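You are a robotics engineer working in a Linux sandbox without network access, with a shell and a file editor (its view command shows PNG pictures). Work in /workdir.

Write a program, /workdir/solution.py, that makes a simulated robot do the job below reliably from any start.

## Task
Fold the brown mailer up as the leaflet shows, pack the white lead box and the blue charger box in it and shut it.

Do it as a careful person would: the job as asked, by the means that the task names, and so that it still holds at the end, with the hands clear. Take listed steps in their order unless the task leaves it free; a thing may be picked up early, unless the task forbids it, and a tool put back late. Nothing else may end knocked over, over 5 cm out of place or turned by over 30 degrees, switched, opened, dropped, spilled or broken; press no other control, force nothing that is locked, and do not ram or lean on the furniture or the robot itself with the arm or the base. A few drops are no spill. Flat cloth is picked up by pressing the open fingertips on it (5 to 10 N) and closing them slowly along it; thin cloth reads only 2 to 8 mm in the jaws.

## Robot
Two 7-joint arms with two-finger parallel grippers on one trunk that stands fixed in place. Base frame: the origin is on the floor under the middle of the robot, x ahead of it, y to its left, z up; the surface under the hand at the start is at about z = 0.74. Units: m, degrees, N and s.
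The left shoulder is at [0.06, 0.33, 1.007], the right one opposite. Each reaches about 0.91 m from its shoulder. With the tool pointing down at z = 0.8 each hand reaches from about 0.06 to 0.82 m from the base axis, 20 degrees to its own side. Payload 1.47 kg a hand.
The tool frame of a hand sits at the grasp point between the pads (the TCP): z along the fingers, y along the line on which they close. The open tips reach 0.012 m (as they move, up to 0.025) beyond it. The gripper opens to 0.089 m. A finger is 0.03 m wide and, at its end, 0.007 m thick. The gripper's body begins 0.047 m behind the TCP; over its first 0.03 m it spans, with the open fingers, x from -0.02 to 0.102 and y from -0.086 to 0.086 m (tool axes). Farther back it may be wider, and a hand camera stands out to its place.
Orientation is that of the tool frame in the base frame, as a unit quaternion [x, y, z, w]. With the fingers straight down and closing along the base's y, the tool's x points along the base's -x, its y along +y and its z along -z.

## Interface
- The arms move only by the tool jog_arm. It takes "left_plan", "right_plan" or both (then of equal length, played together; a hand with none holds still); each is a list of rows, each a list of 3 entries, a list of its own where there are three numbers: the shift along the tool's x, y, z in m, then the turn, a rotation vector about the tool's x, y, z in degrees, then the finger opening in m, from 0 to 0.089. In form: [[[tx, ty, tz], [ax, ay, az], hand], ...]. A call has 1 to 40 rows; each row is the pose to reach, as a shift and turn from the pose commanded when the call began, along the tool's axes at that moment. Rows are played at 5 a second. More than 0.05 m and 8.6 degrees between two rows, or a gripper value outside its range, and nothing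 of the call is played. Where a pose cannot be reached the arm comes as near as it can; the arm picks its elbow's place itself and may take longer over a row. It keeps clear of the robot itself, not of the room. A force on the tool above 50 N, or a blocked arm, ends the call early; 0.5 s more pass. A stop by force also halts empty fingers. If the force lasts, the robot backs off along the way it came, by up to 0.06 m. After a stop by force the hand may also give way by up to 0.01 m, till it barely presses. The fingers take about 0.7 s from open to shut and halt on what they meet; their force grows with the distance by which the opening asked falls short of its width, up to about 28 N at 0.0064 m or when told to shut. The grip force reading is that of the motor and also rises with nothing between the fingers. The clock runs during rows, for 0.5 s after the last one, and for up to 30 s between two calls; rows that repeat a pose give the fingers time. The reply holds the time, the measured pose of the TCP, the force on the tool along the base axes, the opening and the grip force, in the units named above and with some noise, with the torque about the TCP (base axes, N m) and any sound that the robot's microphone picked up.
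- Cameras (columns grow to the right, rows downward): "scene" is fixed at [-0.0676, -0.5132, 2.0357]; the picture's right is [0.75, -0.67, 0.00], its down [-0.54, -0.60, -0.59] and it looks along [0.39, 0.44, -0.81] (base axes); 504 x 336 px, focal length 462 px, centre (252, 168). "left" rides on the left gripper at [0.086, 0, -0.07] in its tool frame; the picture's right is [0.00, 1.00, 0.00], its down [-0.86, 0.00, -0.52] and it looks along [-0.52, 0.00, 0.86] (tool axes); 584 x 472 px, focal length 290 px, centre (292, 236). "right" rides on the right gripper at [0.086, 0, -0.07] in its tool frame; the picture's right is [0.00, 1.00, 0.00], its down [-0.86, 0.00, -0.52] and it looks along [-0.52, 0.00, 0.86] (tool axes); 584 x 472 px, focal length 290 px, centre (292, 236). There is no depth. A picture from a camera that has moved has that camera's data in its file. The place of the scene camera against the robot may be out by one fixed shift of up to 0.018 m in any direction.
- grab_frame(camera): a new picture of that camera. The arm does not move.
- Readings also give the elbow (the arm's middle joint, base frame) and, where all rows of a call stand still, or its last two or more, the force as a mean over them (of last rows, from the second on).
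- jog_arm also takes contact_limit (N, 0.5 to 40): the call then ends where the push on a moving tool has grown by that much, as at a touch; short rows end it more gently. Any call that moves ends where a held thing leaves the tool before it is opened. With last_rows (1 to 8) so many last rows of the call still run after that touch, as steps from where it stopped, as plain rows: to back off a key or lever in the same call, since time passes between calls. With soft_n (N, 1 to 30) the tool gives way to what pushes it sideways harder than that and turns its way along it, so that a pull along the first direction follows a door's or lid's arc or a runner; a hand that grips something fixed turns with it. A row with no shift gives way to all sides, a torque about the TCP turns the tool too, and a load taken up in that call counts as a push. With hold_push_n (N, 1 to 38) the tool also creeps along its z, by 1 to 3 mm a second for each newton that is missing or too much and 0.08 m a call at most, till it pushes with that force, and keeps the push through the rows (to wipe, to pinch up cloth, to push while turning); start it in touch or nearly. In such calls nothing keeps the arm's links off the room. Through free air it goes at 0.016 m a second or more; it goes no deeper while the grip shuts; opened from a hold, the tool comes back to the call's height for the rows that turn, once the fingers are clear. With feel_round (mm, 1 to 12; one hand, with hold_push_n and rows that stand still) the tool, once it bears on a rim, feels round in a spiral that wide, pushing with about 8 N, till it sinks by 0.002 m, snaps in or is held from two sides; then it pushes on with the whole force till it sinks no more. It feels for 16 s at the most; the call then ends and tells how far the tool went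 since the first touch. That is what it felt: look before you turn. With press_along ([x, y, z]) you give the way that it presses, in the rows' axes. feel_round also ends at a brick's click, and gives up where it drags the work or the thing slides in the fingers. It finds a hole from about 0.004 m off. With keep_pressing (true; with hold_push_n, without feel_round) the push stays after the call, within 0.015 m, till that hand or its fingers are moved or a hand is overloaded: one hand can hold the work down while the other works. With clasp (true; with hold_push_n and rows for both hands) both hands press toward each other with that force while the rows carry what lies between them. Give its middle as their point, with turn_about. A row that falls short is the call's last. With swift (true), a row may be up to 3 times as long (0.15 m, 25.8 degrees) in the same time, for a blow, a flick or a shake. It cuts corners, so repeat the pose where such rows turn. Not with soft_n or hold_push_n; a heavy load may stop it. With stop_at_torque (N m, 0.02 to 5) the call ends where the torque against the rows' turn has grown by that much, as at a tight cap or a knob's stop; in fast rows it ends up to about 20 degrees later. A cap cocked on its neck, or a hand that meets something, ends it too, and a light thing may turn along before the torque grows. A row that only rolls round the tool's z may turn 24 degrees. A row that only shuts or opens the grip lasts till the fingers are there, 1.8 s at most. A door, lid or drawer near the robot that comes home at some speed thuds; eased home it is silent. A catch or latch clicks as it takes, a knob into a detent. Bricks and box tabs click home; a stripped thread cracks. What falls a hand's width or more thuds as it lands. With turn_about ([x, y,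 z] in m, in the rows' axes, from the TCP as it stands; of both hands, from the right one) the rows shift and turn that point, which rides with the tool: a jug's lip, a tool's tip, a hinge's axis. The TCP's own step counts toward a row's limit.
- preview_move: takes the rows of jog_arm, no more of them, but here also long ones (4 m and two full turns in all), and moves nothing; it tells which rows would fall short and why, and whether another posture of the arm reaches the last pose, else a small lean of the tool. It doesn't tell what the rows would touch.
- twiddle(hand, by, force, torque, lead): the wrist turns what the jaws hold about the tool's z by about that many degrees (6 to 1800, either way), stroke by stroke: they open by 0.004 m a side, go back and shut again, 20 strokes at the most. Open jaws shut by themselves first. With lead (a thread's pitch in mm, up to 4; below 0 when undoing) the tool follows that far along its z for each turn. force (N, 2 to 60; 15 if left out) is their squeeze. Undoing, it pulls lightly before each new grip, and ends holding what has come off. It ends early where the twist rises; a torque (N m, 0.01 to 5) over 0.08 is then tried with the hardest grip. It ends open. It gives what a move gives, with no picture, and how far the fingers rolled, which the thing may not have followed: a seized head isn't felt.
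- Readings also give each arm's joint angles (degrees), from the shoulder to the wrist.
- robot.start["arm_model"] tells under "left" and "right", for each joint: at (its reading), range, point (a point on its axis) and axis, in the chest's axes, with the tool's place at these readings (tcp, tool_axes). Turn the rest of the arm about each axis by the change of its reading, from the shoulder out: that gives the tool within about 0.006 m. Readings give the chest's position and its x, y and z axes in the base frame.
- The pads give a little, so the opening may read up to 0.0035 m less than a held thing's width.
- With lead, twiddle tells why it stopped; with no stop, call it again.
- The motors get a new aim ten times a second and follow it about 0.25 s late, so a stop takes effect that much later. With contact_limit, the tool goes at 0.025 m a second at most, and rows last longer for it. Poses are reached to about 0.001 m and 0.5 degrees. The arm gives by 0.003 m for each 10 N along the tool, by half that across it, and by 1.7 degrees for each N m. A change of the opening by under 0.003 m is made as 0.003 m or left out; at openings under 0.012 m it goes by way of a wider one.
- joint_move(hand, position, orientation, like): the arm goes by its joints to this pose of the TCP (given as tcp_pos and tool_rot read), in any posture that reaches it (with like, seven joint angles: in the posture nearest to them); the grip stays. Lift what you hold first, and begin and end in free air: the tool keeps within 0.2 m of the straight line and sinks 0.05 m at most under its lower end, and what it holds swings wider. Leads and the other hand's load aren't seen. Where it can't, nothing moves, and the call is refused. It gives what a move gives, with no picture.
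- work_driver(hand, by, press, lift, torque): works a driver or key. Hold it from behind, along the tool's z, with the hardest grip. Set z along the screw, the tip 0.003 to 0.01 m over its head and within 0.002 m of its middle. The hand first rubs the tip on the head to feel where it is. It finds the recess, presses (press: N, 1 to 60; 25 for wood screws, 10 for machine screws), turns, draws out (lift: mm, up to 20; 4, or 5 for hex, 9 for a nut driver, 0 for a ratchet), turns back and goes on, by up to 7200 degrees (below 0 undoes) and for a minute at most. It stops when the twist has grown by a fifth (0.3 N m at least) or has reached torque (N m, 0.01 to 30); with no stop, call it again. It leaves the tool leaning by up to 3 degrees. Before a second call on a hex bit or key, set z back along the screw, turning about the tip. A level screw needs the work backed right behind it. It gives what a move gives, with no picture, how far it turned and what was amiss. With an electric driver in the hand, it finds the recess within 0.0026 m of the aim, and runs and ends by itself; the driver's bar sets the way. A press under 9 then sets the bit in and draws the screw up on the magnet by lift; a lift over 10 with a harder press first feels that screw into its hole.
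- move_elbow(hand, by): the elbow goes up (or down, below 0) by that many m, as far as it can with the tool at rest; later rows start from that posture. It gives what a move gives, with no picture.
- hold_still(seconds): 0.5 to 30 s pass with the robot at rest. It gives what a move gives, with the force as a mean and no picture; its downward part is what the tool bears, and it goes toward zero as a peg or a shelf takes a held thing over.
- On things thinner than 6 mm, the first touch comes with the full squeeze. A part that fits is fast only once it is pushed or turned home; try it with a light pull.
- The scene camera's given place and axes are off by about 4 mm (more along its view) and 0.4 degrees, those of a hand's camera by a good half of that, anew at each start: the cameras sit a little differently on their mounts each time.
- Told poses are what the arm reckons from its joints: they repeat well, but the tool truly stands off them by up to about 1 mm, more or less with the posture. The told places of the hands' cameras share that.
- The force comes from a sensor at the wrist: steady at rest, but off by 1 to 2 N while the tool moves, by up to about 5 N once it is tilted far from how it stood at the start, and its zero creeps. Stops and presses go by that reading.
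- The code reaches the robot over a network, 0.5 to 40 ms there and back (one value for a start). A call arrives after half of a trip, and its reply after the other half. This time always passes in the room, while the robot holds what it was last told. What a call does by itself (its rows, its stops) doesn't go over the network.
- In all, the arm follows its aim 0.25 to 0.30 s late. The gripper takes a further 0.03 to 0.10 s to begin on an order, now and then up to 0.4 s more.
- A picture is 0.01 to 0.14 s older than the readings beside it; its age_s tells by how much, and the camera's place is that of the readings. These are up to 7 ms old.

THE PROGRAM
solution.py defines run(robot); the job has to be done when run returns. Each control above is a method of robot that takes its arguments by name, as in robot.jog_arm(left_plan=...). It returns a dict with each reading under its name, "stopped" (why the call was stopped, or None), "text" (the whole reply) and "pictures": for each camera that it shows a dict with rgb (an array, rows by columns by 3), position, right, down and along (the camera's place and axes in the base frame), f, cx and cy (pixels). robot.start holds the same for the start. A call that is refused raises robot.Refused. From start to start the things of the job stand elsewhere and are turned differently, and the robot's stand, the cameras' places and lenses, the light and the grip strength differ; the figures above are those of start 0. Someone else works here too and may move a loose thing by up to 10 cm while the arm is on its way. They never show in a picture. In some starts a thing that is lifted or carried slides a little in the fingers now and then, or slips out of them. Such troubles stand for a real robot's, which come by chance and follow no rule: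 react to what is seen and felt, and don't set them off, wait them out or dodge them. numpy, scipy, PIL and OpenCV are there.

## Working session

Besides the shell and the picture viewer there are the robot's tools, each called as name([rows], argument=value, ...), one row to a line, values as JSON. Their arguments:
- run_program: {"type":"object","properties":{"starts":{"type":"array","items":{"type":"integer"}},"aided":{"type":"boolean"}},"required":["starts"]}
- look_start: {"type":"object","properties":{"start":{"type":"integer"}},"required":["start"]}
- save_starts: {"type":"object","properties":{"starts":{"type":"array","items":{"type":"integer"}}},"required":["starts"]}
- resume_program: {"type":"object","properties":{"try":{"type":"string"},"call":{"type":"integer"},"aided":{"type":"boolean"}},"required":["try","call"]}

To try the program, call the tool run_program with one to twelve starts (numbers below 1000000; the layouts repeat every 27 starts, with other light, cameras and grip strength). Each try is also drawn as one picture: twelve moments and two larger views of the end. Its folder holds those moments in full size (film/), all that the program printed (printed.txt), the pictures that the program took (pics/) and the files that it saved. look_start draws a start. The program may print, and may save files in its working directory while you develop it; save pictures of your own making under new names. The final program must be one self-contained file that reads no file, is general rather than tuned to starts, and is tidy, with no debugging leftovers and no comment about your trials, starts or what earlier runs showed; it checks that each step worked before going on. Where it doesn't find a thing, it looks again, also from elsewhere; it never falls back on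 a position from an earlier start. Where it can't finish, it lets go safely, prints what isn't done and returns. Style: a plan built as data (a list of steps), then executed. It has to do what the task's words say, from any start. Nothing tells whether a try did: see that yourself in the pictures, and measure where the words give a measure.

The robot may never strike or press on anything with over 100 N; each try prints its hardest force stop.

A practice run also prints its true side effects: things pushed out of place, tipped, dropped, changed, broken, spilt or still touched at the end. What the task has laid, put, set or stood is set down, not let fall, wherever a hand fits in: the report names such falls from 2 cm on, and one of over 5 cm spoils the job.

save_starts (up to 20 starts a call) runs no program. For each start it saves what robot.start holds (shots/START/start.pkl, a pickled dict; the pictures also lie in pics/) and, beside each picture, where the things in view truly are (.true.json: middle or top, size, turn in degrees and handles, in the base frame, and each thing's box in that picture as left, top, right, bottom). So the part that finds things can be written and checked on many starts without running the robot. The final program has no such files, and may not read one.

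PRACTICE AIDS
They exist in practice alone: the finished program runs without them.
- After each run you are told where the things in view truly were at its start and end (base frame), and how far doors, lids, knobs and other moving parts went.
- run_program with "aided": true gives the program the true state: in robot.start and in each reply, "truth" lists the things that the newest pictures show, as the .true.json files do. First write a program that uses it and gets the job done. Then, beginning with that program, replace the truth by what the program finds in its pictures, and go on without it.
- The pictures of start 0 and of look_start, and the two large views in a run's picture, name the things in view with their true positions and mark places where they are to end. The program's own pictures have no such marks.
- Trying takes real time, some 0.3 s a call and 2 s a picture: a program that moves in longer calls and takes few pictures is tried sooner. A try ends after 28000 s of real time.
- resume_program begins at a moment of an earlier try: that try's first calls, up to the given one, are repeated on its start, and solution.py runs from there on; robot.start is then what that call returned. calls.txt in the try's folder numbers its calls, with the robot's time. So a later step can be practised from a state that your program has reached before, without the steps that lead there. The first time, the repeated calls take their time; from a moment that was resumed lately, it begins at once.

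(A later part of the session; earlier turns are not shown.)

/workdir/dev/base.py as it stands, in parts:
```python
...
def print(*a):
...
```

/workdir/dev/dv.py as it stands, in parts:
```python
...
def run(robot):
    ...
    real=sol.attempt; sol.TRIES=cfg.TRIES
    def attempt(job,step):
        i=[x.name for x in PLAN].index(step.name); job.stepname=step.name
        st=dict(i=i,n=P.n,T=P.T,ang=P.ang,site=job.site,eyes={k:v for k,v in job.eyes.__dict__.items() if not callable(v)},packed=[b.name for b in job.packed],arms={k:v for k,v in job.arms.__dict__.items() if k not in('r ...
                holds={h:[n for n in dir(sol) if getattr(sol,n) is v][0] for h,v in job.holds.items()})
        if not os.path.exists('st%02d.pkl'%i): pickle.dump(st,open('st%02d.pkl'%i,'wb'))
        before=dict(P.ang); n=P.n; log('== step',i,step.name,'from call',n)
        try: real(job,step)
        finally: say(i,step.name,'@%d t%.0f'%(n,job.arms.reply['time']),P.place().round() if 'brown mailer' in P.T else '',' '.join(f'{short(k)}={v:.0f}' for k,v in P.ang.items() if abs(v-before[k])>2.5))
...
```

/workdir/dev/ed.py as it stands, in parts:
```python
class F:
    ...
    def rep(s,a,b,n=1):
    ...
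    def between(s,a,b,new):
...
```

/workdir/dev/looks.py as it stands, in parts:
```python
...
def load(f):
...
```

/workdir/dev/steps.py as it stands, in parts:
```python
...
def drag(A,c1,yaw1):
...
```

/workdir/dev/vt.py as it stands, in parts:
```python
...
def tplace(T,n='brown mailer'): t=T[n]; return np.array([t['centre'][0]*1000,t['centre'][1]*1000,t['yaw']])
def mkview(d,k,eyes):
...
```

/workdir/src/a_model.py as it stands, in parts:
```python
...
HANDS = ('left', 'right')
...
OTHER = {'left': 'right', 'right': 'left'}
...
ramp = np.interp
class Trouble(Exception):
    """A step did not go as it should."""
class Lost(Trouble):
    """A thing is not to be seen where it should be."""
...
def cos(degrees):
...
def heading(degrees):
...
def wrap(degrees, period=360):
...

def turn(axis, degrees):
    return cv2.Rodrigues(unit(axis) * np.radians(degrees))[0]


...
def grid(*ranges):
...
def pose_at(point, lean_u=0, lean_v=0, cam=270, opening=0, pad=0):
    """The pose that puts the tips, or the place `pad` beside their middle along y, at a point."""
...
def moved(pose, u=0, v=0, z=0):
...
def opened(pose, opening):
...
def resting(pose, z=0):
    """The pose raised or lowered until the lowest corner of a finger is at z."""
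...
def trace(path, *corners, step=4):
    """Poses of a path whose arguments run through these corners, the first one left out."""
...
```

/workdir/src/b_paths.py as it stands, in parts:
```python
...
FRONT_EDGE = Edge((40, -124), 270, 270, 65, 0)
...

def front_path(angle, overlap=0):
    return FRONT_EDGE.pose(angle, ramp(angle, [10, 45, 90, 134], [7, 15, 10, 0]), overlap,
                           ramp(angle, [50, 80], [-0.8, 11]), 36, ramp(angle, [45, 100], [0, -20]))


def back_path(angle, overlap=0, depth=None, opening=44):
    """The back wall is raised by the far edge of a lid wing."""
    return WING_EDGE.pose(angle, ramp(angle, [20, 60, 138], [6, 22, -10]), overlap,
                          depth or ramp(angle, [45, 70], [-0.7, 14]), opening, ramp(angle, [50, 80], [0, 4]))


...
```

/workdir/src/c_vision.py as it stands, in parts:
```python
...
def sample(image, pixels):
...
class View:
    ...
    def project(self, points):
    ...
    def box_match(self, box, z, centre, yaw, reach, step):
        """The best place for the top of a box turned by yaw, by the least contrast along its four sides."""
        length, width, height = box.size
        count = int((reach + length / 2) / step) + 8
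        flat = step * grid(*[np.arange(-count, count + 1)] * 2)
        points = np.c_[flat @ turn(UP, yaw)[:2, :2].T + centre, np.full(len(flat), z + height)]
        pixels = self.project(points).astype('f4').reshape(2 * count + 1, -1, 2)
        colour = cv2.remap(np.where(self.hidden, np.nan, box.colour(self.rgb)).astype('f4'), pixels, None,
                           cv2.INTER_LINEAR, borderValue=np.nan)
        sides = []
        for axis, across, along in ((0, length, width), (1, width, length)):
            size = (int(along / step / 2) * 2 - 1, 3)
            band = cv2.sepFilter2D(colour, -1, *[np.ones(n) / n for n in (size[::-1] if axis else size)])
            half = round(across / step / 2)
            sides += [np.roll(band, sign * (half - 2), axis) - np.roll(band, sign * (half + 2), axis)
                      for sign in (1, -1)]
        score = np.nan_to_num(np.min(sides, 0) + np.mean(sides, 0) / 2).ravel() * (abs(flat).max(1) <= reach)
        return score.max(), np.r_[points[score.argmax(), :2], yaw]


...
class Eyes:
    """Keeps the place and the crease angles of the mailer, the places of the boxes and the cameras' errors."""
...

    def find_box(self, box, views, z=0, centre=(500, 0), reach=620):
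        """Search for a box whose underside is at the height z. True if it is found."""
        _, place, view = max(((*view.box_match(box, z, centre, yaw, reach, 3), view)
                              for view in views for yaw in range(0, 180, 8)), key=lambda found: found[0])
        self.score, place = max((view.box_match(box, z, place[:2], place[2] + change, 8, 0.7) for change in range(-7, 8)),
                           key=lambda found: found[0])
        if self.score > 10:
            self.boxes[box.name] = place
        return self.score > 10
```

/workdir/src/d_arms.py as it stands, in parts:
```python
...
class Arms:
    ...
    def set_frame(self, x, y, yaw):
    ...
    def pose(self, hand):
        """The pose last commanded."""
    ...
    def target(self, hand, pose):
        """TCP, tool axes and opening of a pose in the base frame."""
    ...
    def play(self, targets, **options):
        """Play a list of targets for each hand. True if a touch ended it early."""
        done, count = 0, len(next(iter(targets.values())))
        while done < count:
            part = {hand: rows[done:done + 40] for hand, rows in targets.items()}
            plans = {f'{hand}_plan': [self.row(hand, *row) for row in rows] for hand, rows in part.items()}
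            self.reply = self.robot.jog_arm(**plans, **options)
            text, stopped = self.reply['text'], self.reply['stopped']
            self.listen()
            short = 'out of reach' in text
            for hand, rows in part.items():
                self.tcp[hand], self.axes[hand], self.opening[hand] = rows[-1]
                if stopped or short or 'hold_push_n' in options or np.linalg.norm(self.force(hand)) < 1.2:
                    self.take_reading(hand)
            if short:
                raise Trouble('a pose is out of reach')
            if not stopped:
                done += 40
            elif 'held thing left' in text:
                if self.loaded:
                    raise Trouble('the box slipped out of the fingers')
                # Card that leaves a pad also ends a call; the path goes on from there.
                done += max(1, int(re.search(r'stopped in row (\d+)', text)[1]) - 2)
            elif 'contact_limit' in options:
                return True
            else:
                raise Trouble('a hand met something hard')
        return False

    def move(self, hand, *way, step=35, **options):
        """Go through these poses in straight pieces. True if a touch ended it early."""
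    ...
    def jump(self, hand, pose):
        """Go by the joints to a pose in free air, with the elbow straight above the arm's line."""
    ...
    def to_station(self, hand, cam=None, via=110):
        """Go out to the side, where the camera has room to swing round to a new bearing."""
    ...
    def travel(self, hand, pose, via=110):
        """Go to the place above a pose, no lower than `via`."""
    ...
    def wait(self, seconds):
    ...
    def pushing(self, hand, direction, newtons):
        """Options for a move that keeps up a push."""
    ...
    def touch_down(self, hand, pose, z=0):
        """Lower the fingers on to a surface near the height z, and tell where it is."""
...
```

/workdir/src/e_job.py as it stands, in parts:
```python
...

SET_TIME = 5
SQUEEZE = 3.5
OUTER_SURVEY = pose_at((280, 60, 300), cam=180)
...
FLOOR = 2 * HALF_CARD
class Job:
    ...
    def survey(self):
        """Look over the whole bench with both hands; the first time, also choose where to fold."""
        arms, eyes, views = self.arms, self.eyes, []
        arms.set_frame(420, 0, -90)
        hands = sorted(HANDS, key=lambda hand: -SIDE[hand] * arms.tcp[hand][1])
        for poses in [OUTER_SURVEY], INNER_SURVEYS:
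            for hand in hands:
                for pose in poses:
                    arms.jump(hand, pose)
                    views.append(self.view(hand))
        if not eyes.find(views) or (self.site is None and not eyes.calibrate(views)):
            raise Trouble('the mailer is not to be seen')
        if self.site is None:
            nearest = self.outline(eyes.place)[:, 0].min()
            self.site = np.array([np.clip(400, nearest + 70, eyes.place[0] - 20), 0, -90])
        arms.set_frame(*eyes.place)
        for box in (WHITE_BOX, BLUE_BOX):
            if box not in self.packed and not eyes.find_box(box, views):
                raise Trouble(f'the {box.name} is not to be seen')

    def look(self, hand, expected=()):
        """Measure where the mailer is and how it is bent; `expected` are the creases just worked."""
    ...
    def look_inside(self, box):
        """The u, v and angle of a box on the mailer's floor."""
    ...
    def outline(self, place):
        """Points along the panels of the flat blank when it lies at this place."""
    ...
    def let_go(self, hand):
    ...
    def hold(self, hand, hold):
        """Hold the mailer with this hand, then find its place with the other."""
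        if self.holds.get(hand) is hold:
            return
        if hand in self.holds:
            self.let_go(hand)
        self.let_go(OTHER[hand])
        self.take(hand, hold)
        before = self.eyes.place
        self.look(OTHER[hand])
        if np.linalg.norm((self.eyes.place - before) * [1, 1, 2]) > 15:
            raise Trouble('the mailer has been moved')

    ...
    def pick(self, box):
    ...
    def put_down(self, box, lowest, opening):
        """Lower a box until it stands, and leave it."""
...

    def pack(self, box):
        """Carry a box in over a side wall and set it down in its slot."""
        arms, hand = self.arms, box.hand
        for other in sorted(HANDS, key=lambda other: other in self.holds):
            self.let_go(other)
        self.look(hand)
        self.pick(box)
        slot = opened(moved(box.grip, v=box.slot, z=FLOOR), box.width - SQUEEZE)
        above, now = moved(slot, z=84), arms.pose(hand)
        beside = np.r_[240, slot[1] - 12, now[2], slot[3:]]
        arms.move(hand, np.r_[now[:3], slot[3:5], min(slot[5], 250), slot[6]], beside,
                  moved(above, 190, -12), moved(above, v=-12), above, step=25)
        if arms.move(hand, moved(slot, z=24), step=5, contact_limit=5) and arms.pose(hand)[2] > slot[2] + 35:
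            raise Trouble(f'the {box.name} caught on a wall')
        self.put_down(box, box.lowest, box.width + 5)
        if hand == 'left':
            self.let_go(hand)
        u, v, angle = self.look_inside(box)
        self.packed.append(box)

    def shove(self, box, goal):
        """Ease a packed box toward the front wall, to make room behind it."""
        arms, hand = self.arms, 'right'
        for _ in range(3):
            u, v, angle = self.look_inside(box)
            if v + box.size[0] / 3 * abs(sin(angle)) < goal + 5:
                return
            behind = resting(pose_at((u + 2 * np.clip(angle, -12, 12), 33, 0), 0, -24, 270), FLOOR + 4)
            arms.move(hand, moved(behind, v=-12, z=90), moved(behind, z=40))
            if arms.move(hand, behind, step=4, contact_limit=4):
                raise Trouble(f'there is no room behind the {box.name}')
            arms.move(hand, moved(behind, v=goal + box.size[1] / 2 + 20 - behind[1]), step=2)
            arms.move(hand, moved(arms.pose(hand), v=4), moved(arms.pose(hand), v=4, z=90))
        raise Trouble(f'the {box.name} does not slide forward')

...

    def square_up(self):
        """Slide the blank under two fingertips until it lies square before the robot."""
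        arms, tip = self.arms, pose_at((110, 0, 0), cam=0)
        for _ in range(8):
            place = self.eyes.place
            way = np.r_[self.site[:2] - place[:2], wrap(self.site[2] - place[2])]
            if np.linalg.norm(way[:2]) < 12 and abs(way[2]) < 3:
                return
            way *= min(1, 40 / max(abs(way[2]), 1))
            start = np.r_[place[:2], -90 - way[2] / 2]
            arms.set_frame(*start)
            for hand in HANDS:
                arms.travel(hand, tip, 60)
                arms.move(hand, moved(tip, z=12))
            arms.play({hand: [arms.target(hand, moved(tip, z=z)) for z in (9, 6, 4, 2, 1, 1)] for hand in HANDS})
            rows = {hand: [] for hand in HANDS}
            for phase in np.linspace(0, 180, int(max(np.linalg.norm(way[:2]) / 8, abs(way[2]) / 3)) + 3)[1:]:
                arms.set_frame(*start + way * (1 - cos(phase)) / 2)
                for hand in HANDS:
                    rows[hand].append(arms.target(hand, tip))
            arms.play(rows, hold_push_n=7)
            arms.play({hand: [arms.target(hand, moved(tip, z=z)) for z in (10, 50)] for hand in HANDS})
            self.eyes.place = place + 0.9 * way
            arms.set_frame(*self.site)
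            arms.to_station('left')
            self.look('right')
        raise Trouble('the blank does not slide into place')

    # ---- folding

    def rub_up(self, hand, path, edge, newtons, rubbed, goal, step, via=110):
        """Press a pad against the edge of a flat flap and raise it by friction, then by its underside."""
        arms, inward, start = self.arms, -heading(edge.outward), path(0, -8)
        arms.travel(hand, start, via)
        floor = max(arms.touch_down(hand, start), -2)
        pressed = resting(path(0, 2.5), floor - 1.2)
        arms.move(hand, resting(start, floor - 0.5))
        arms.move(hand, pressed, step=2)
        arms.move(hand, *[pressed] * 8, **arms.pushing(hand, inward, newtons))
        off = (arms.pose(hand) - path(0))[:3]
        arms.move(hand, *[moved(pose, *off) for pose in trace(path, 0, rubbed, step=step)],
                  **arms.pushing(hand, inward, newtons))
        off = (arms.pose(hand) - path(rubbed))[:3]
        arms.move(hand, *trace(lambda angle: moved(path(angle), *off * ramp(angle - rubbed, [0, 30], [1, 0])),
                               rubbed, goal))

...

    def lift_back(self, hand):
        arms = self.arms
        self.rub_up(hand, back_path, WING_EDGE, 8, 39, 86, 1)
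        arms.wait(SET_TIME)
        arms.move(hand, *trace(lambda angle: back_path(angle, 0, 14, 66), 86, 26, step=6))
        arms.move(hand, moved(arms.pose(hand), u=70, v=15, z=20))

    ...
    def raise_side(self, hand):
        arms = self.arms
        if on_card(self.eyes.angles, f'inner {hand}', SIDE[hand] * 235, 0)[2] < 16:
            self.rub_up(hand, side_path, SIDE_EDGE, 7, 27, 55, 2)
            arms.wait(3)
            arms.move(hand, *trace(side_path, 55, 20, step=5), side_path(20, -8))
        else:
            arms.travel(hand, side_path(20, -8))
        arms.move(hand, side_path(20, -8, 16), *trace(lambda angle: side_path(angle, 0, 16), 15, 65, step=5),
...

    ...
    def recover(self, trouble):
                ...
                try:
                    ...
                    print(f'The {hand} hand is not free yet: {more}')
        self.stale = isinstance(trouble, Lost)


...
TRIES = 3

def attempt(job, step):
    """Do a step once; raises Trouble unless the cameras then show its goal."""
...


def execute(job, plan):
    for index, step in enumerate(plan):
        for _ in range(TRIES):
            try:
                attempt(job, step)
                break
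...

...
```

View /tmp/m.png

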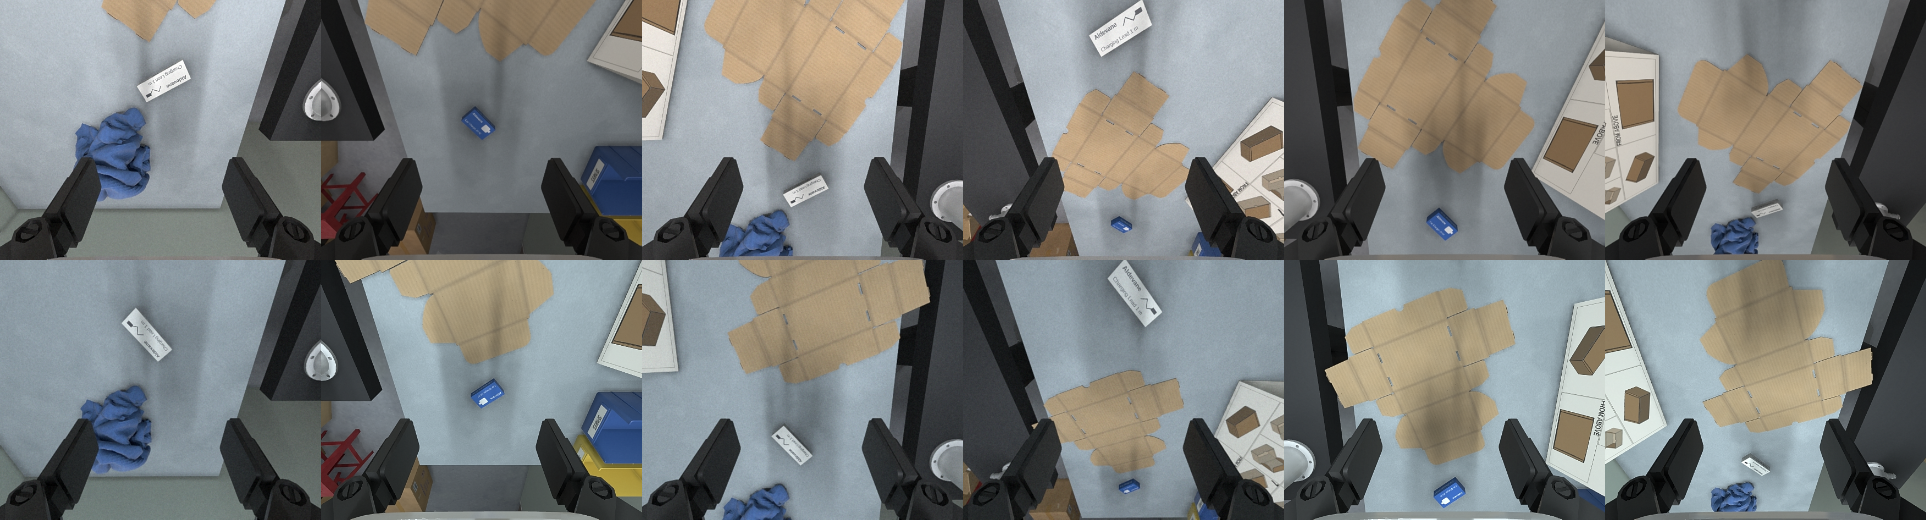

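```bash
cd /workdir && cat dev/ed.py && python3 - <<'E'
import sys; sys.path.insert(0,'dev')
from ed import F
c=F('src/c_vision.py')
c.rep('''    def find_box(self, box, views,''','''    def find_edge(self, views):
        """The x of the bench's near edge, where its light top gives way to the darker floor."""
        xs, ys, lights = np.arange(100, self.place[0] - 40, 4), range(-300, 301, 20), []
        for view in views:
            light = np.where(view.hidden, np.nan, view.rgb.sum(-1))
            lights.append(sample(light, view.project(grid(xs, ys, [0]))).reshape(len(xs), -1))
        light = np.hstack(lights)
        return xs[1 + np.nansum(np.clip(light[2:] - light[:-2], 0, 150), 1).argmax()]

    def find_box(self, box, views,''')
e=F('src/e_job.py')
e.rep('''            nearest = self.outline(eyes.place)[:, 0].min()
            self.site = np.array([np.clip(400, nearest + 70, eyes.place[0] - 20), 0, -90])
''','''            edge = eyes.find_edge(views)
            self.site = np.array([np.clip(BEST_X, edge + 85, edge + 185), 0, -90])
''')
e.rep('''SET_TIME = 5
''','''BEST_X = 425
SET_TIME = 5
''')
e.between('    def square_up(self):','    # ---- folding','''    def drag(self, way):
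        """Press two fingertips on the blank and move them by this x, y and turn."""
        arms, tip = self.arms, pose_at((110, 0, 0), cam=0)
        start = np.r_[self.eyes.place[:2], self.eyes.place[2] + np.clip(-90 - way[2] / 2 - self.eyes.place[2], -50, 50)]
        arms.set_frame(*start)
        for hand in HANDS:
            arms.travel(hand, tip, 60)
            arms.move(hand, moved(tip, z=12))
        arms.play({hand: [arms.target(hand, moved(tip, z=z)) for z in (9, 6, 4, 2, 1, 0, 0)] for hand in HANDS})
        rows = {hand: [] for hand in HANDS}
        for phase in np.linspace(0, 180, int(size(way) / 5) + 4)[1:]:
            arms.set_frame(*start + way * (1 - cos(phase)) / 2)
            for hand in HANDS:
                rows[hand].append(arms.target(hand, tip))
        arms.play(rows, hold_push_n=10)
        arms.play({hand: [arms.target(hand, moved(tip, z=z)) for z in (10, 50)] for hand in HANDS})

    def square_up(self):
        """Slide the blank until it lies square before the robot. It may follow the fingertips only in part."""
        arms, eyes, follows = self.arms, self.eyes, 0.9
        for _ in range(10):
            place = eyes.place
            left = np.r_[self.site[:2] - place[:2], wrap(self.site[2] - place[2])]
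            if np.linalg.norm(left[:2]) < 10 and abs(left[2]) < 3:
                return
            way = left * min(1 / follows, 45 / max(abs(left[2]), 1), 110 / size(left))
            self.drag(way)
            eyes.place = place + follows * way
            arms.set_frame(*self.site)
            arms.to_station('left')
            self.look('right')
            follows = np.clip(size(eyes.place - place) / size(way), 0.35, 1)
        raise Trouble('the blank does not slide into place')

''')
e.between('    def rub_up(self','    def lift_back','''    def rub_up(self, hand, path, edge, rubbed, goal, step, via=110):
        """Press a pad against the edge of a flat flap and raise it by friction, then by its underside."""
        arms, inward, start = self.arms, -heading(edge.outward), path(0, -8)
        arms.travel(hand, start, via)
        for newtons in (9, 12, 15):
            arms.jump(hand, moved(start, z=60))
            floor = max(arms.touch_down(hand, start), -0.5)
            pressed = resting(path(0, 2.5), floor - 1)
            arms.move(hand, resting(start, floor - 0.5))
            arms.move(hand, pressed, step=2)
            arms.move(hand, *[pressed] * 8, **arms.pushing(hand, inward, newtons))
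            off = (arms.pose(hand) - path(0))[:3]
            poses = trace(path, 0, step * 1.5, step=step / 4) + trace(path, step * 1.5, rubbed, step=step)
            arms.move(hand, *[moved(pose, *off) for pose in poses], **arms.pushing(hand, inward, newtons))
            off = (arms.pose(hand) - path(rubbed))[:3]
            if off @ inward < 12:
                return arms.move(hand, *trace(
                    lambda angle: moved(path(angle), *off * ramp(angle - rubbed, [0, 30], [1, 0])), rubbed, goal))
            arms.move(hand, moved(arms.pose(hand), z=15), moved(start, z=arms.pose(hand)[2] + 15))
        raise Trouble('the pad slips off the edge of the card')

    def fold_front(self, hand):
        arms, start = self.arms, self.eyes.angles['front'] - 10
        if start < 10:
            self.rub_up(hand, front_path, FRONT_EDGE, 39, 134, 2.5, via=60)
        else:
            arms.travel(hand, front_path(start, -6, 11))
            arms.move(hand, front_path(start, -6, 11), *trace(partial(front_path, depth=11), start, 134))
        arms.wait(SET_TIME)
        clear = opened(moved(front_path(78), v=-10), 50)
        arms.move(hand, *trace(front_path, 134, 78, step=15), clear, moved(clear, z=40))

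''')
e.rep("WING_EDGE, 8, 39, 86, 1)","WING_EDGE, 39, 86, 1.2)")
e.rep("SIDE_EDGE, 7, 27, 55, 2)","SIDE_EDGE, 27, 55, 2)")
e.rep("np.linalg.norm((self.eyes.place - before) * [1, 1, 2]) > 15","size(self.eyes.place - before) > 15")
e.between('def attempt(job, step):','def execute','''def unmet(job, step):
    """Look at the creases that a step works on, and tell which of them are not as they should be."""
    job.look(step.arguments[0], {crease: usual for crease, (_, usual, _) in step.goal.items()})
    return [f'the {crease} crease stands at {job.eyes.angles[crease]:.0f} degrees'
            for crease, (least, _, most) in step.goal.items() if not least <= job.eyes.angles[crease] <= most]


def attempt(job, step, again):
    """Do a step once; raises Trouble unless the cameras then show its goal."""
    if job.stale:
        job.survey()
    if step.hold:
        job.hold(OTHER[step.arguments[0]], step.hold)
    if again and step.goal and not unmet(job, step) and not step.locks:
        return
    step.action(job, *step.arguments)
    faults = step.goal and unmet(job, step)
    if faults:
        raise Trouble(', '.join(faults))
    job.eyes.locked.update(step.locks)


''')
e.rep('''        for _ in range(TRIES):
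            try:
                attempt(job, step)''','''        for tries in range(TRIES):
            try:
                attempt(job, step, tries > 0)''')
e.rep('''                raise Trouble(f'the {box.name} is not to be seen')
''','''                raise Trouble(f'the {box.name} is not to be seen')
        self.stale = False
''')
e.rep("self.stale = isinstance(trouble, Lost)","self.stale = self.stale or isinstance(trouble, Lost)")
e.between('    def pack(self, box):','    def shove','''    def carry_in(self, box):
        """Carry a box in over a side wall and set it down in its slot."""
        arms, hand = self.arms, box.hand
        self.pick(box)
        slot = opened(moved(box.grip, v=box.slot, z=FLOOR), box.width - SQUEEZE)
        above, now = moved(slot, z=84), arms.pose(hand)
        beside = np.r_[240, slot[1] - 12, now[2], slot[3:]]
        arms.move(hand, np.r_[now[:3], slot[3:5], min(slot[5], 250), slot[6]], beside,
                  moved(above, 190, -12), moved(above, v=-12), above, step=25)
        if arms.move(hand, moved(slot, z=24), step=5, contact_limit=5) and arms.pose(hand)[2] > slot[2] + 35:
            raise Trouble(f'the {box.name} caught on a wall')
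        self.put_down(box, box.lowest, box.width + 5)
        self.eyes.boxes[box.name] = self.eyes.place

    def pack(self, box):
        for hand in sorted(HANDS, key=lambda hand: hand in self.holds):
            self.let_go(hand)
        self.look(box.hand)
        if np.linalg.norm((self.eyes.boxes[box.name] - self.eyes.place)[:2]) > 70:
            self.carry_in(box)
        self.let_go('left')
        self.look_inside(box)
        self.packed.append(box)

''')
a=F('src/a_model.py')
a.rep('''def turn(axis''','''def size(move):
    """How far a shift in x and y with a turn carries the corners of the mailer."""
    return np.linalg.norm(move * [1, 1, 2])


def turn(axis''')
b=F('src/b_paths.py')
b.between('def front_path','def back_path','''def front_path(angle, overlap=0, depth=None):
    return FRONT_EDGE.pose(angle, ramp(angle, [10, 45, 90, 134], [7, 15, 10, 0]), overlap,
                           depth or ramp(angle, [50, 80], [-0.8, 11]), 36, ramp(angle, [45, 100], [0, -20]))


''')
d=F('src/d_arms.py')
d.rep("raise Trouble('the box slipped out of the fingers')","raise Lost('the box slipped out of the fingers')")
v=F('dev/dv.py')
v.rep("def attempt(job,step):","def attempt(job,step,again):"); v.rep("try: real(job,step)","try: real(job,step,again)")
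E
sed -i 's/size = (int(along/span = (int(along/; s/for n in (size\[::-1\] if axis else size)/for n in (span[::-1] if axis else span)/' src/c_vision.py
echo 'RESUME=None; FROM=0; UNTIL=0; TRIES=3; DUMP=True; PRINT=False; TOL=2.9' > dev/cfg.py
python3 build.py && python3 - <<'E'
import sys; sys.path.insert(0,'dev')
from vt import *
for r in ('066_start1','066_start7'):
    d=load(f'runs/{r}/look001.pkl'); e=Eyes(); vs=[mkview(d,k,e) for k in range(6)]; e.place=tplace(d['T']); print(e.find_edge(vs))
E
```

```text
class F:
    def __init__(s,p): s.p='/workdir/'+p; s.s=open(s.p).read()
    def rep(s,a,b,n=1):
        assert s.s.count(a)==n,(s.s.count(a),a); s.s=s.s.replace(a,b); s.w(); return s
    def between(s,a,b,new):
        i=s.s.index(a); j=s.s.index(b,i); s.s=s.s[:i]+new+s.s[j:]; s.w(); return s
    def w(s): open(s.p,'w').write(s.s)
244.0
244.0
```

run_program(starts=[2,7], aided=true)

```text
start 2: the program ran to its end; ended at 975 s after 495 calls; force stops 0; side effects: none; picture: runs/070_start2/film.png
truly, at the start (base frame, m): brown mailer middle [0.397, -0.091, 0.741], turned -68.0 degrees; white lead box middle [0.44, 0.238, 0.749], turned -51.0 degrees; brown mailer inside top [0.401, -0.089, 0.743], turned -68.0 degrees; blue charger box middle [0.408, -0.439, 0.751], turned -56.0 degrees; brown mailer left back ear middle [0.436, 0.055, 0.741], turned to 0.0 degrees (shut 90.0, open 0.0); brown mailer left lid wing middle [0.525, 0.08, 0.741], turned to 0.0 degrees (shut 90.0, open 0.0); brown mailer left outer wall middle [0.349, 0.031, 0.741], turned to -0.0 degrees (shut 90.0, open 0.0); brown mailer left wall top middle [0.336, 0.064, 0.741], turned to 0.0 degrees (shut 90.0, open 0.0); brown mailer left inner wall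 middle [0.323, 0.097, 0.741], turned to 0.0 degrees (shut 90.0, open 0.0); brown mailer back wall middle [0.482, -0.057, 0.741], turned to -0.0 degrees (shut 90.0, open 0.0); brown mailer lid middle [0.566, -0.024, 0.741], turned to -0.0 degrees (shut 90.0, open 0.0); brown mailer right front ear middle [0.358, -0.237, 0.741], turned to -0.0 degrees (shut 90.0, open 0.0); brown mailer right wall top middle [0.458, -0.246, 0.741], turned to 0.0 degrees (shut 90.0, open 0.0); brown mailer right outer wall middle [0.445, -0.213, 0.741], turned to -0.0 degrees (shut 90.0, open 0.0); brown mailer right inner wall middle [0.471, -0.279, 0.741], turned to 0.0 degrees (shut 90.0, open 0.0); brown mailer tuck flap middle [0.646, 0.008, 0.741], turned to -0.0 degrees (shut 90.0, open 0.0)
truly, at the end (base frame, m): white lead box middle [0.355, -0.003, 0.752], turned -90.0 degrees; blue charger box middle [0.417, -0.437, 0.751], turned -62.0 degrees; brown mailer right wall top middle [0.379, -0.097, 0.806], turned to 93.7 degrees (shut 90.0, open 0.0); brown mailer right outer wall middle [0.379, -0.1, 0.774], turned to 89.6 degrees (shut 90.0, open 0.0); blue t-shirt middle [0.557, 0.503, 0.784], its own corners (two of the hem, then the upper outer ends) [[0.463, 0.495, 0.743], [0.567, 0.521, 0.742], [0.478, 0.375, 0.746], [0.488, 0.562, 0.741]], the middle of its top edge [0.666, 0.472, 0.744], 12% lying open; brown mailer front wall middle [0.32, -0.002, 0.774], turned to 89.3 degrees (shut 90.0, open 0.0)
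truly, parts that move: brown mailer left back ear turns from 90 (shut) to 0 (open) degrees: 0 at the start, -1.5 to 147.1 on the way, 89.5 at the end; brown mailer left lid wing turns from 90 (shut) to 0 (open) degrees: 0 at the start, 0 to 0 on the way, 0 at the end; brown mailer left outer wall turns from 90 (shut) to 0 (open) degrees: -0 at the start, -0 to 93.4 on the way, 89.6 at the end; brown mailer left wall top turns from 90 (shut) to 0 (open) degrees: 0 at the start, -0.1 to 90.7 on the way, 88.3 at the end; brown mailer left inner wall turns from 90 (shut) to 0 (open) degrees: 0 at the start, 0 to 110.8 on the way, 91.1 at the end; brown mailer back wall turns from 90 (shut) to 0 (open) degrees: -0 at the start, -0 to 89.3 on the way, 89.3 at the end; brown mailer lid turns from 90 (shut) to 0 (open) degrees: -0 at the start, -5.1 to 14.2 on the way, -0.6 at the end; brown mailer right front ear turns from 90 (shut) to 0 (open) degrees: -0 at the start, -0 to 148.2 on the way, 89.5 at the end
Could not lift the back wall: the back crease stands at 6 degrees
Could not pack the blue charger box: the blue charger box is not in the fingers
Could not pack the blue charger box: the blue charger box is not in the fingers
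Could not pack the blue charger box: the blue charger box is not in the fingers
Not done: pack the blue charger box; turn in the right wing; turn in the left wing; crease the tuck; shut the lid

start 7: the program ran to its end; ended at 1139 s after 528 calls; force stops 0; side effects: none; picture: runs/070_start7/film.png
truly, at the start (base frame, m): brown mailer middle [0.422, -0.045, 0.741], turned -159.0 degrees; white lead box middle [0.507, 0.277, 0.749], turned -49.0 degrees; brown mailer inside top [0.424, -0.048, 0.743], turned -159.0 degrees; blue charger box middle [0.501, -0.43, 0.751], turned -142.0 degrees; brown mailer left front ear middle [0.504, 0.083, 0.741], turned to -0.0 degrees (shut 90.0, open 0.0); brown mailer front wall middle [0.39, 0.041, 0.741], turned to 0.0 degrees (shut 90.0, open 0.0); brown mailer left outer wall middle [0.545, 0.002, 0.741], turned to -0.0 degrees (shut 90.0, open 0.0); brown mailer left wall top middle [0.578, 0.014, 0.741], turned to 0.0 degrees (shut 90.0, open 0.0); brown mailer left inner wall middle [0.611, 0.027, 0.741], turned to 0.0 degrees (shut 90.0, open 0.0); brown mailer right front ear middle [0.277, -0.003, 0.741], turned to -0.0 degrees (shut 90.0, open 0.0); brown mailer right lid wing middle [0.383, -0.254, 0.741], turned to 0.0 degrees (shut 90.0, open 0.0); brown mailer left back ear middle [0.567, -0.086, 0.741], turned to 0.0 degrees (shut 90.0, open 0.0); brown mailer right back ear middle [0.341, -0.172, 0.741], turned to 0.0 degrees (shut 90.0, open 0.0); brown mailer back wall middle [0.455, -0.13, 0.741], turned to -0.0 degrees (shut 90.0, open 0.0); brown mailer lid middle [0.486, -0.214, 0.741], turned to -0.0 degrees (shut 90.0, open 0.0); brown mailer right outer wall middle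 [0.3, -0.091, 0.741], turned to -0.0 degrees (shut 90.0, open 0.0)
truly, at the end (base frame, m): brown mailer middle [0.417, -0.005, 0.741], turned -94.0 degrees; brown mailer inside top [0.421, -0.005, 0.743], turned -94.0 degrees; blue charger box middle [0.501, -0.43, 0.751], turned -142.0 degrees; brown mailer right lid wing middle [0.47, -0.119, 0.864], turned to -0.3 degrees (shut 90.0, open 0.0); brown mailer left lid wing middle [0.485, 0.102, 0.865], turned to 0.0 degrees (shut 90.0, open 0.0); brown mailer right wall top middle [0.408, -0.152, 0.787], turned to 56.7 degrees (shut 90.0, open 0.0); brown mailer right inner wall middle [0.409, -0.124, 0.806], turned to 53.9 degrees (shut 90.0, open 0.0); brown mailer left wall top middle [0.423, 0.09, 0.807], turned to 84.8 degrees (shut 90.0, open 0.0); brown mailer right outer wall middle [0.409, -0.128, 0.762], turned to 39.9 degrees (shut 90.0, open 0.0); brown mailer left outer wall middle [0.424, 0.094, 0.774], turned to 89.6 degrees (shut 90.0, open 0.0); brown mailer right back ear middle [0.444, -0.104, 0.773], turned to 85.2 degrees (shut 90.0, open 0.0); brown mailer right front ear middle [0.378, -0.099, 0.773], turned to 85.2 degrees (shut 90.0, open 0.0); brown mailer left inner wall middle [0.423, 0.087, 0.775], turned to 94.5 degrees (shut 90.0, open 0.0); brown mailer tuck flap middle [0.479, -0.009, 0.95], turned to 0.2 degrees (shut 90.0, open 0.0); brown mailer lid middle [0.478, -0.009, 0.864], turned to -0.5 degrees (shut 90.0, open 0.0); brown mailer back wall middle [0.476, -0.008, 0.774], turned to 89.6 degrees (shut 90.0, open 0.0)
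truly, parts that move: brown mailer left front ear turns from 90 (shut) to 0 (open) degrees: -0 at the start, -0 to 147.7 on the way, 89.5 at the end; brown mailer front wall turns from 90 (shut) to 0 (open) degrees: 0 at the start, 0 to 132.5 on the way, 89.5 at the end; brown mailer left outer wall turns from 90 (shut) to 0 (open) degrees: -0 at the start, -0 to 94.2 on the way, 89.6 at the end; brown mailer left wall top turns from 90 (shut) to 0 (open) degrees: 0 at the start, -0.1 to 89.5 on the way, 84.8 at the end; brown mailer left inner wall turns from 90 (shut) to 0 (open) degrees: 0 at the start, 0 to 110.6 on the way, 94.5 at the end; brown mailer right front ear turns from 90 (shut) to 0 (open) degrees: -0 at the start, -0 to 148.4 on the way, 85.2 at the end; brown mailer right lid wing turns from 90 (shut) to 0 (open) degrees: 0 at the start, -0.6 to 3.8 on the way, -0.3 at the end; brown mailer left back ear turns from 90 (shut) to 0 (open) degrees: 0 at the start, -1.2 to 146.2 on the way, 89.5 at the end
Could not raise the front wall: the pad slips off the edge of the card
Could not raise the front wall: the pad slips off the edge of the card
Could not lift the back wall: the back crease stands at 6 degrees
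Could not roll the right inner wall in: the outer right crease stands at 53 degrees, the top right crease stands at 48 degrees
Could not roll the right inner wall in: the outer right crease stands at 42 degrees, the top right crease stands at 49 degrees
Could not roll the right inner wall in: the outer right crease stands at 42 degrees, the top right crease stands at 48 degrees
Not done: roll the right inner wall in; pack the white lead box; make room behind it; pack the blue charger box; turn in the right wing; turn in the left wing; crease the tuck; shut the lid
```

```bash
cd /workdir; dev/S 2
```

```text
/workdir/runs/070_start2/
0 find the mailer and the boxes @0 t22 [397. -91. -68.] 
1 make room on the right @18 t22 [397. -91. -68.] 
2 make room on the left @18 t66 [397. -91. -68.] 
3 lay the blank square @40 t107 [382.   0. -89.] 
4 raise the front wall @64 t177 [384.   0. -89.] front=78
5 lift the back wall @99 t240 [382.   1. -90.] back=7
!! Could not lift the back wall: the back crease stands at 6 degrees
5 lift the back wall @133 t302 [380.   2. -90.] back=36
6 raise the back wall @161 t351 [380.   2. -90.] back=75
7 turn in the right ears @183 t431 [380.   2. -90.] front=70 back=64 fearR=86 bearR=84
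8 turn in the left ears @213 t509 [380.   2. -90.] fearL=86 bearL=86
9 raise the left side @240 t561 [380.   1. -90.] outerL=51 topL=18 innerL=5
10 roll the left inner wall in @262 t629 [381.   2. -90.] front=87 back=84 lid=-5 fearL=90 bearL=90 outerL=90 topL=90 innerL=90 bearR=80
11 raise the right side @288 t702 [381.   0. -90.] back=88 lid=-1 bearR=90 outerR=90 topR=22 innerR=4
12 roll the right inner wall in @320 t754 [380.  -2. -90.] fearR=90 topR=94 innerR=86
13 pack the white lead box @343 t808 [380.  -2. -90.] 
14 make room behind it @375 t823 [380.  -2. -90.] 
15 pack the blue charger box @385 t869 [380.  -2. -90.] 
!! Could not pack the blue charger box: the blue charger box is not in the fingers
15 pack the blue charger box @421 t917 [380.  -2. -90.] 
!! Could not pack the blue charger box: the blue charger box is not in the fingers
15 pack the blue charger box @457 t969 [380.  -2. -90.] 
!! Could not pack the blue charger box: the blue charger box is not in the fingers
!! Not done: pack the blue charger box; turn in the right wing; turn in the left wing; crease the tuck; shut the lid
/workdir/runs/070_start7/
0 find the mailer and the boxes @0 t22 [ 422.  -45. -159.] 
1 make room on the right @18 t22 [ 422.  -45. -159.] 
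2 make room on the left @18 t66 [ 422.  -45. -159.] 
3 lay the blank square @40 t135 [420.  -1. -93.] 
4 raise the front wall @79 t209 [423.  -1. -91.] front=20
!! Could not raise the front wall: the pad slips off the edge of the card
4 raise the front wall @125 t288 [425.  -1. -90.] front=30
!! Could not raise the front wall: the pad slips off the edge of the card
4 raise the front wall @172 t334 [425.  -1. -90.] front=76
5 lift the back wall @190 t396 [422.   1. -91.] back=8
!! Could not lift the back wall: the back crease stands at 6 degrees
5 lift the back wall @224 t460 [420.   2. -93.] back=36
6 raise the back wall @252 t510 [421.   1. -93.] back=75
7 turn in the right ears @273 t592 [421.   1. -93.] front=70 back=64 fearR=86 bearR=84
8 turn in the left ears @303 t668 [421.   1. -93.] fearL=86 bearL=86
9 raise the left side @330 t720 [421.   1. -92.] outerL=52 topL=14 innerL=11
10 roll the left inner wall in @352 t788 [421.   0. -92.] front=88 back=85 lid=-5 fearL=90 bearL=90 outerL=90 topL=88 innerL=91
11 raise the right side @378 t865 [420.  -3. -92.] back=88 lid=-1 bearR=90 outerR=90 topR=21 innerR=6
12 roll the right inner wall in @410 t920 [419.  -5. -92.] topR=77 innerR=94
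!! Could not roll the right inner wall in: the outer right crease stands at 53 degrees, the top right crease stands at 48 degrees
12 roll the right inner wall in @441 t1025 [419.  -5. -93.] outerR=41
!! Could not roll the right inner wall in: the outer right crease stands at 42 degrees, the top right crease stands at 49 degrees
12 roll the right inner wall in @486 t1130 [417.  -5. -94.] outerR=37 topR=62
!! Could not roll the right inner wall in: the outer right crease stands at 42 degrees, the top right crease stands at 48 degrees
!! Not done: roll the right inner wall in; pack the white lead box; make room behind it; pack the blue charger box; turn in the right wing; turn in the left wing; crea
```

```bash
cd /workdir; cut_() { sed -n "/^$2 /,/^$3 /p" runs/$1/log.txt | cut -c1-175; }; echo S7 front; cut_ 070_start7 90 125 | grep -v join; echo S7 back; cut_ 070_start7 206 224;  cut_ 070_start7 236 250
```

```text
S7 front
S7 back
206 t363   |lF[-2. -1. 24.] r[101.7 211.4  34.5] F[-0. -0.  0.] o44 j[20, 0, 127]  
207 t366   |lF[-2. -1. 24.] r[103.1 212.1  11.7] F[-0. -0.  1.] o44 j[20, 0, 127]  
208 t367   |lF[-2. -1. 24.] r[103.2 211.2   3.1] F[-0. -0.  1.] o44 j[20, 0, 127] STOP 
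209 t368   |lF[-2. -1. 24.] r[103.6 212.5   3.1] F[ 1. -1.  2.] o44 j[20, 0, 127]  
210 t370   |lF[-2. -1. 24.] r[102.9 202.1   3. ] F[-1.  2.  2.] o44 j[20, 0, 127]  
211 t372   |lF[ 0. -4. 26.] r[103.8 197.6   3.3] F[2. 8. 0.] o46/4N j[20, 0, 127] AT[423.   0. -91.   0.]  
212 t380   |lF[ 1. -4. 24.] r[106.  157.6 111. ] F[3. 5. 2.] o45/3N j[11, 6, 113] back=30 lid=15 wingR=3  
213 t383   |lF[ 1. -4. 24.] r[108.8  46.5 156.2] F[0. 0. 0.] o44 j[5, 11, 90] back=8 lid=-2  
214 t389 hold  |lF[ 1. -4. 24.]  
215 t391   |lF[ 1. -4. 24.] r[ 98.8 175.7  63.2] F[-0. -0.  1.] o66 j[16, 4, 119]  
216 t393   |lF[ 2. -4. 25.] r[167.9 190.7  84.1] F[-0. -0.  0.] o66 j[10, 2, 112]  
217 t395   |lF[ 2. -5. 26.] r[190.6 -49.9 244. ] F[-0. -0.  0.] o0/16N j[10, 3, 117]  
   >18 follow True sh0.88 err[ 1.6 -0.7 -0.3] back=6/8
## 5 lift the back wall @190 t396 [422.   1. -91.] back=8
## !! Could not lift the back wall: the back crease stands at 6 degrees
220 t398   |lF[ 1. -5. 26.] r[192.6 -45.  244.3] F[-0. -0.  0.] o14 j[10, 3, 117]  
221 t399   |lF[ 1. -5. 26.] r[192.6 -45.1 244.2] F[-0. -0.  0.] o14 j[10, 3, 117]  
222 t400   |lF[ 1. -4. 25.] r[290.    1.  169.9] F[-0. -0.  1.] o0/14N j[2, 4, 115]  
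223 t403   l[ 36.2  -1.4 106.2] F[ 0. -1.  0.] o0/16N j[23, 10, -81] AT[424.   0. -91.   7.]  
224 t406   l[290.8   0.2 170.9] F[ 0. -1.  0.] o0/16N j[8, -2, -84]  
236 t424   |lF[-2. -2. 24.] r[102.3 211.9 109.2] F[0. 0. 1.] o44 j[14, 8, 131]  
237 t425 join  |lF[-2. -2. 24.] r[102.9 211.1  63. ] F[-0.  0. -0.] o44 j[19, 1, 128]  
238 t426   |lF[-2. -2. 24.] r[103.3 211.7  32.8] F[-0. -0. -0.] o44 j[19, 1, 128]  
239 t428   |lF[-2. -2. 24.] r[102.7 211.5  13. ] F[ 0. -0.  1.] o44 j[19, 0, 128]  
240 t430   |lF[-2. -2. 24.] r[103.  212.1   3.5] F[-1. -0.  0.] o44 j[19, 0, 128] back=2 wingR=-0 STOP 
241 t430   |lF[-2. -2. 24.] r[103.  211.9   3.2] F[-0. -0.  2.] o44 j[20, 0, 128]  
242 t432   |lF[-2. -2. 24.] r[102.9 202.1   2.9] F[-1.  3.  2.] o45 j[20, 0, 128]  
243 t434   |lF[ 0. -4. 26.] r[104.  198.4   4.1] F[2. 7. 1.] o45/4N j[20, 0, 129]  
244 t436   |lF[ 0. -4. 26.] r[104.6 198.6   5.5] F[-1.  3.  0.] o44/2N j[20, 0, 128] AT[421.   1. -92.   0.] STOP ['stopped in row 3 (right hand): the held thing left the tool
245 t444   |lF[ 1. -5. 26.] r[106.9 155.5 112.1] F[3. 4. 3.] o45/2N j[11, 6, 114] back=34 lid=11  
246 t447   |lF[ 1. -5. 25.] r[108.3  46.7 156. ] F[-1.  2.  0.] o44 j[6, 11, 92] back=79  
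247 t452 hold  |lF[ 1. -5. 25.]  
248 t455   |lF[ 1. -5. 24.] r[ 94.  171.8  62.6] F[-0. -0.  1.] o66 j[16, 4, 119] back=36 lid=0  
249 t456   |lF[ 1. -5. 25.] r[164.7 186.9  82.1] F[-0. -0.  0.] o66 j[10, 2, 112]  
250 t459   |lF[ 1. -5. 25.] r[191.2 -49.3 246. ] F[-0. -0.  0.] o0/17N j[11, 3, 117]  
```

```bash
cd /workdir && cut_() { sed -n "/^$2 /,/^$3 /p" runs/$1/log.txt | cut -c1-175; }; echo S2 front; cut_ 070_start2 82 96; echo S2 back; cut_ 070_start2 115 130
```

```text
S2 front
82 t138   |lF[-2.  2. 30.] r[  38.4 -105.6    2.7] F[ 0. -6.  5.] o37/3N j[32, 21, 161]  
83 t140   |lF[-2.  2. 30.] r[  38.6 -105.1    2.4] F[ 1. -9.  8.] o38/5N j[32, 21, 161]  
84 t145   |lF[-2.  2. 30.] r[ 39.9 -65.3  47.8] F[ 0. -0. -0.] o36 j[31, 20, 165]  
85 t146   |lF[-2.  2. 30.] r[  39.7 -115.1   66.1] F[ 0. -0. -0.] o36 j[38, 19, 150]  
86 t147 join  |lF[-2.  2. 30.] r[  40.4 -113.5   62.8] F[ 0. -0. -0.] o36 j[38, 19, 150]  
87 t147   |lF[-2.  2. 30.] r[  40.  -114.2   32.9] F[ 0. -0. -1.] o36 j[36, 21, 157]  
88 t149   |lF[-2.  2. 31.] r[  40.3 -114.2   12.7] F[ 0. -0. -0.] o36 j[34, 21, 160]  
89 t151   |lF[-2.  2. 30.] r[  39.9 -114.5    2.6] F[ 0. -0.  0.] o36 j[34, 20, 163] STOP 
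90 t152   |lF[-2.  2. 30.] r[  40.  -114.5    2.6] F[ 0. -0. -0.] o36 j[34, 20, 163]  
91 t154   |lF[-2.  2. 30.] r[  39.1 -105.4    2.7] F[ 1. -6.  8.] o37/3N j[34, 20, 162]  
92 t156   |lF[-2.  2. 30.] r[  39.  -104.2    2.7] F[  2. -13.  10.] o38/7N j[33, 20, 160]  
93 t161   |lF[-1.  3. 30.] r[ 40.4 -90.6  42.9] F[ 1. -8.  0.] o38/3N j[34, 20, 166] front=36 AT[384.   0. -89.   0.]  
94 t166   |lF[-1.  2. 30.] r[38.2 -1.4 50.2] F[-2. -0.  4.] o37 j[52, -13, 90] front=134  
95 t172 hold  |lF[-1.  2. 30.] |rF[-2. -0.  4.]  
96 t174   |lF[-1.  2. 30.] r[ 40.  -61.1 100.9] F[ 1.  0. -0.] o50 j[44, 5, 135] front=78  
S2 back
115 t204   |lF[-1. -2. 25.] r[103.9 211.8  33.4] F[ 0. -1. -0.] o44 j[22, 0, 127]  
116 t206   |lF[-1. -2. 25.] r[102.2 211.4  12. ] F[ 0. -0. -0.] o44 j[22, 0, 127]  
117 t208   |lF[-1. -2. 25.] r[102.9 211.4   2.6] F[-0. -0. -0.] o44 j[22, 0, 126] STOP 
118 t209   |lF[-1. -2. 25.] r[103.2 211.6   2.5] F[ 0. -1.  2.] o44 j[22, 0, 126]  
119 t211   |lF[-1. -2. 25.] r[102.5 202.3   2.5] F[0. 2. 1.] o44 j[23, 0, 127]  
120 t213   |lF[-0. -4. 26.] r[103.5 198.8   2.7] F[ 2.  8. -0.] o45/4N j[23, -1, 127] AT[382.   1. -89.   0.]  
121 t221   |lF[ 1. -4. 25.] r[105.8 159.2 109.8] F[4. 4. 2.] o44/3N j[14, 5, 111] back=30 lid=14 wingR=4  
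122 t225   |lF[ 1. -4. 25.] r[108.5  47.3 156.3] F[ 1. -0.  0.] o44 j[9, 9, 89] back=7 lid=-2  
123 t230 hold  |lF[ 1. -4. 25.]  
124 t233   |lF[ 1. -5. 25.] r[ 98.9 175.8  64.2] F[ 0. -0. -0.] o66 j[18, 3, 118]  
125 t235   |lF[ 1. -4. 25.] r[168.9 190.8  83.7] F[ 0. -1. -0.] o66 j[12, 1, 111]  
126 t238   |lF[ 1. -4. 25.] r[190.1 -49.3 245.1] F[ 1. -1.  0.] o0/21N j[12, 2, 117]  
   >13 follow True sh0.84 err[-0.1 -0.8  0.4] back=6/7
## 5 lift the back wall @99 t240 [382.   1. -90.] back=7
## !! Could not lift the back wall: the back crease stands at 6 degrees
129 t242   |lF[ 1. -4. 25.] r[191.8 -44.9 245.6] F[ 0. -1. -0.] o14 j[12, 2, 117]  
130 t243   |lF[ 1. -4. 25.] r[191.8 -44.9 245.6] F[ 0. -1. -0.] o14 j[12, 2, 117]  
```

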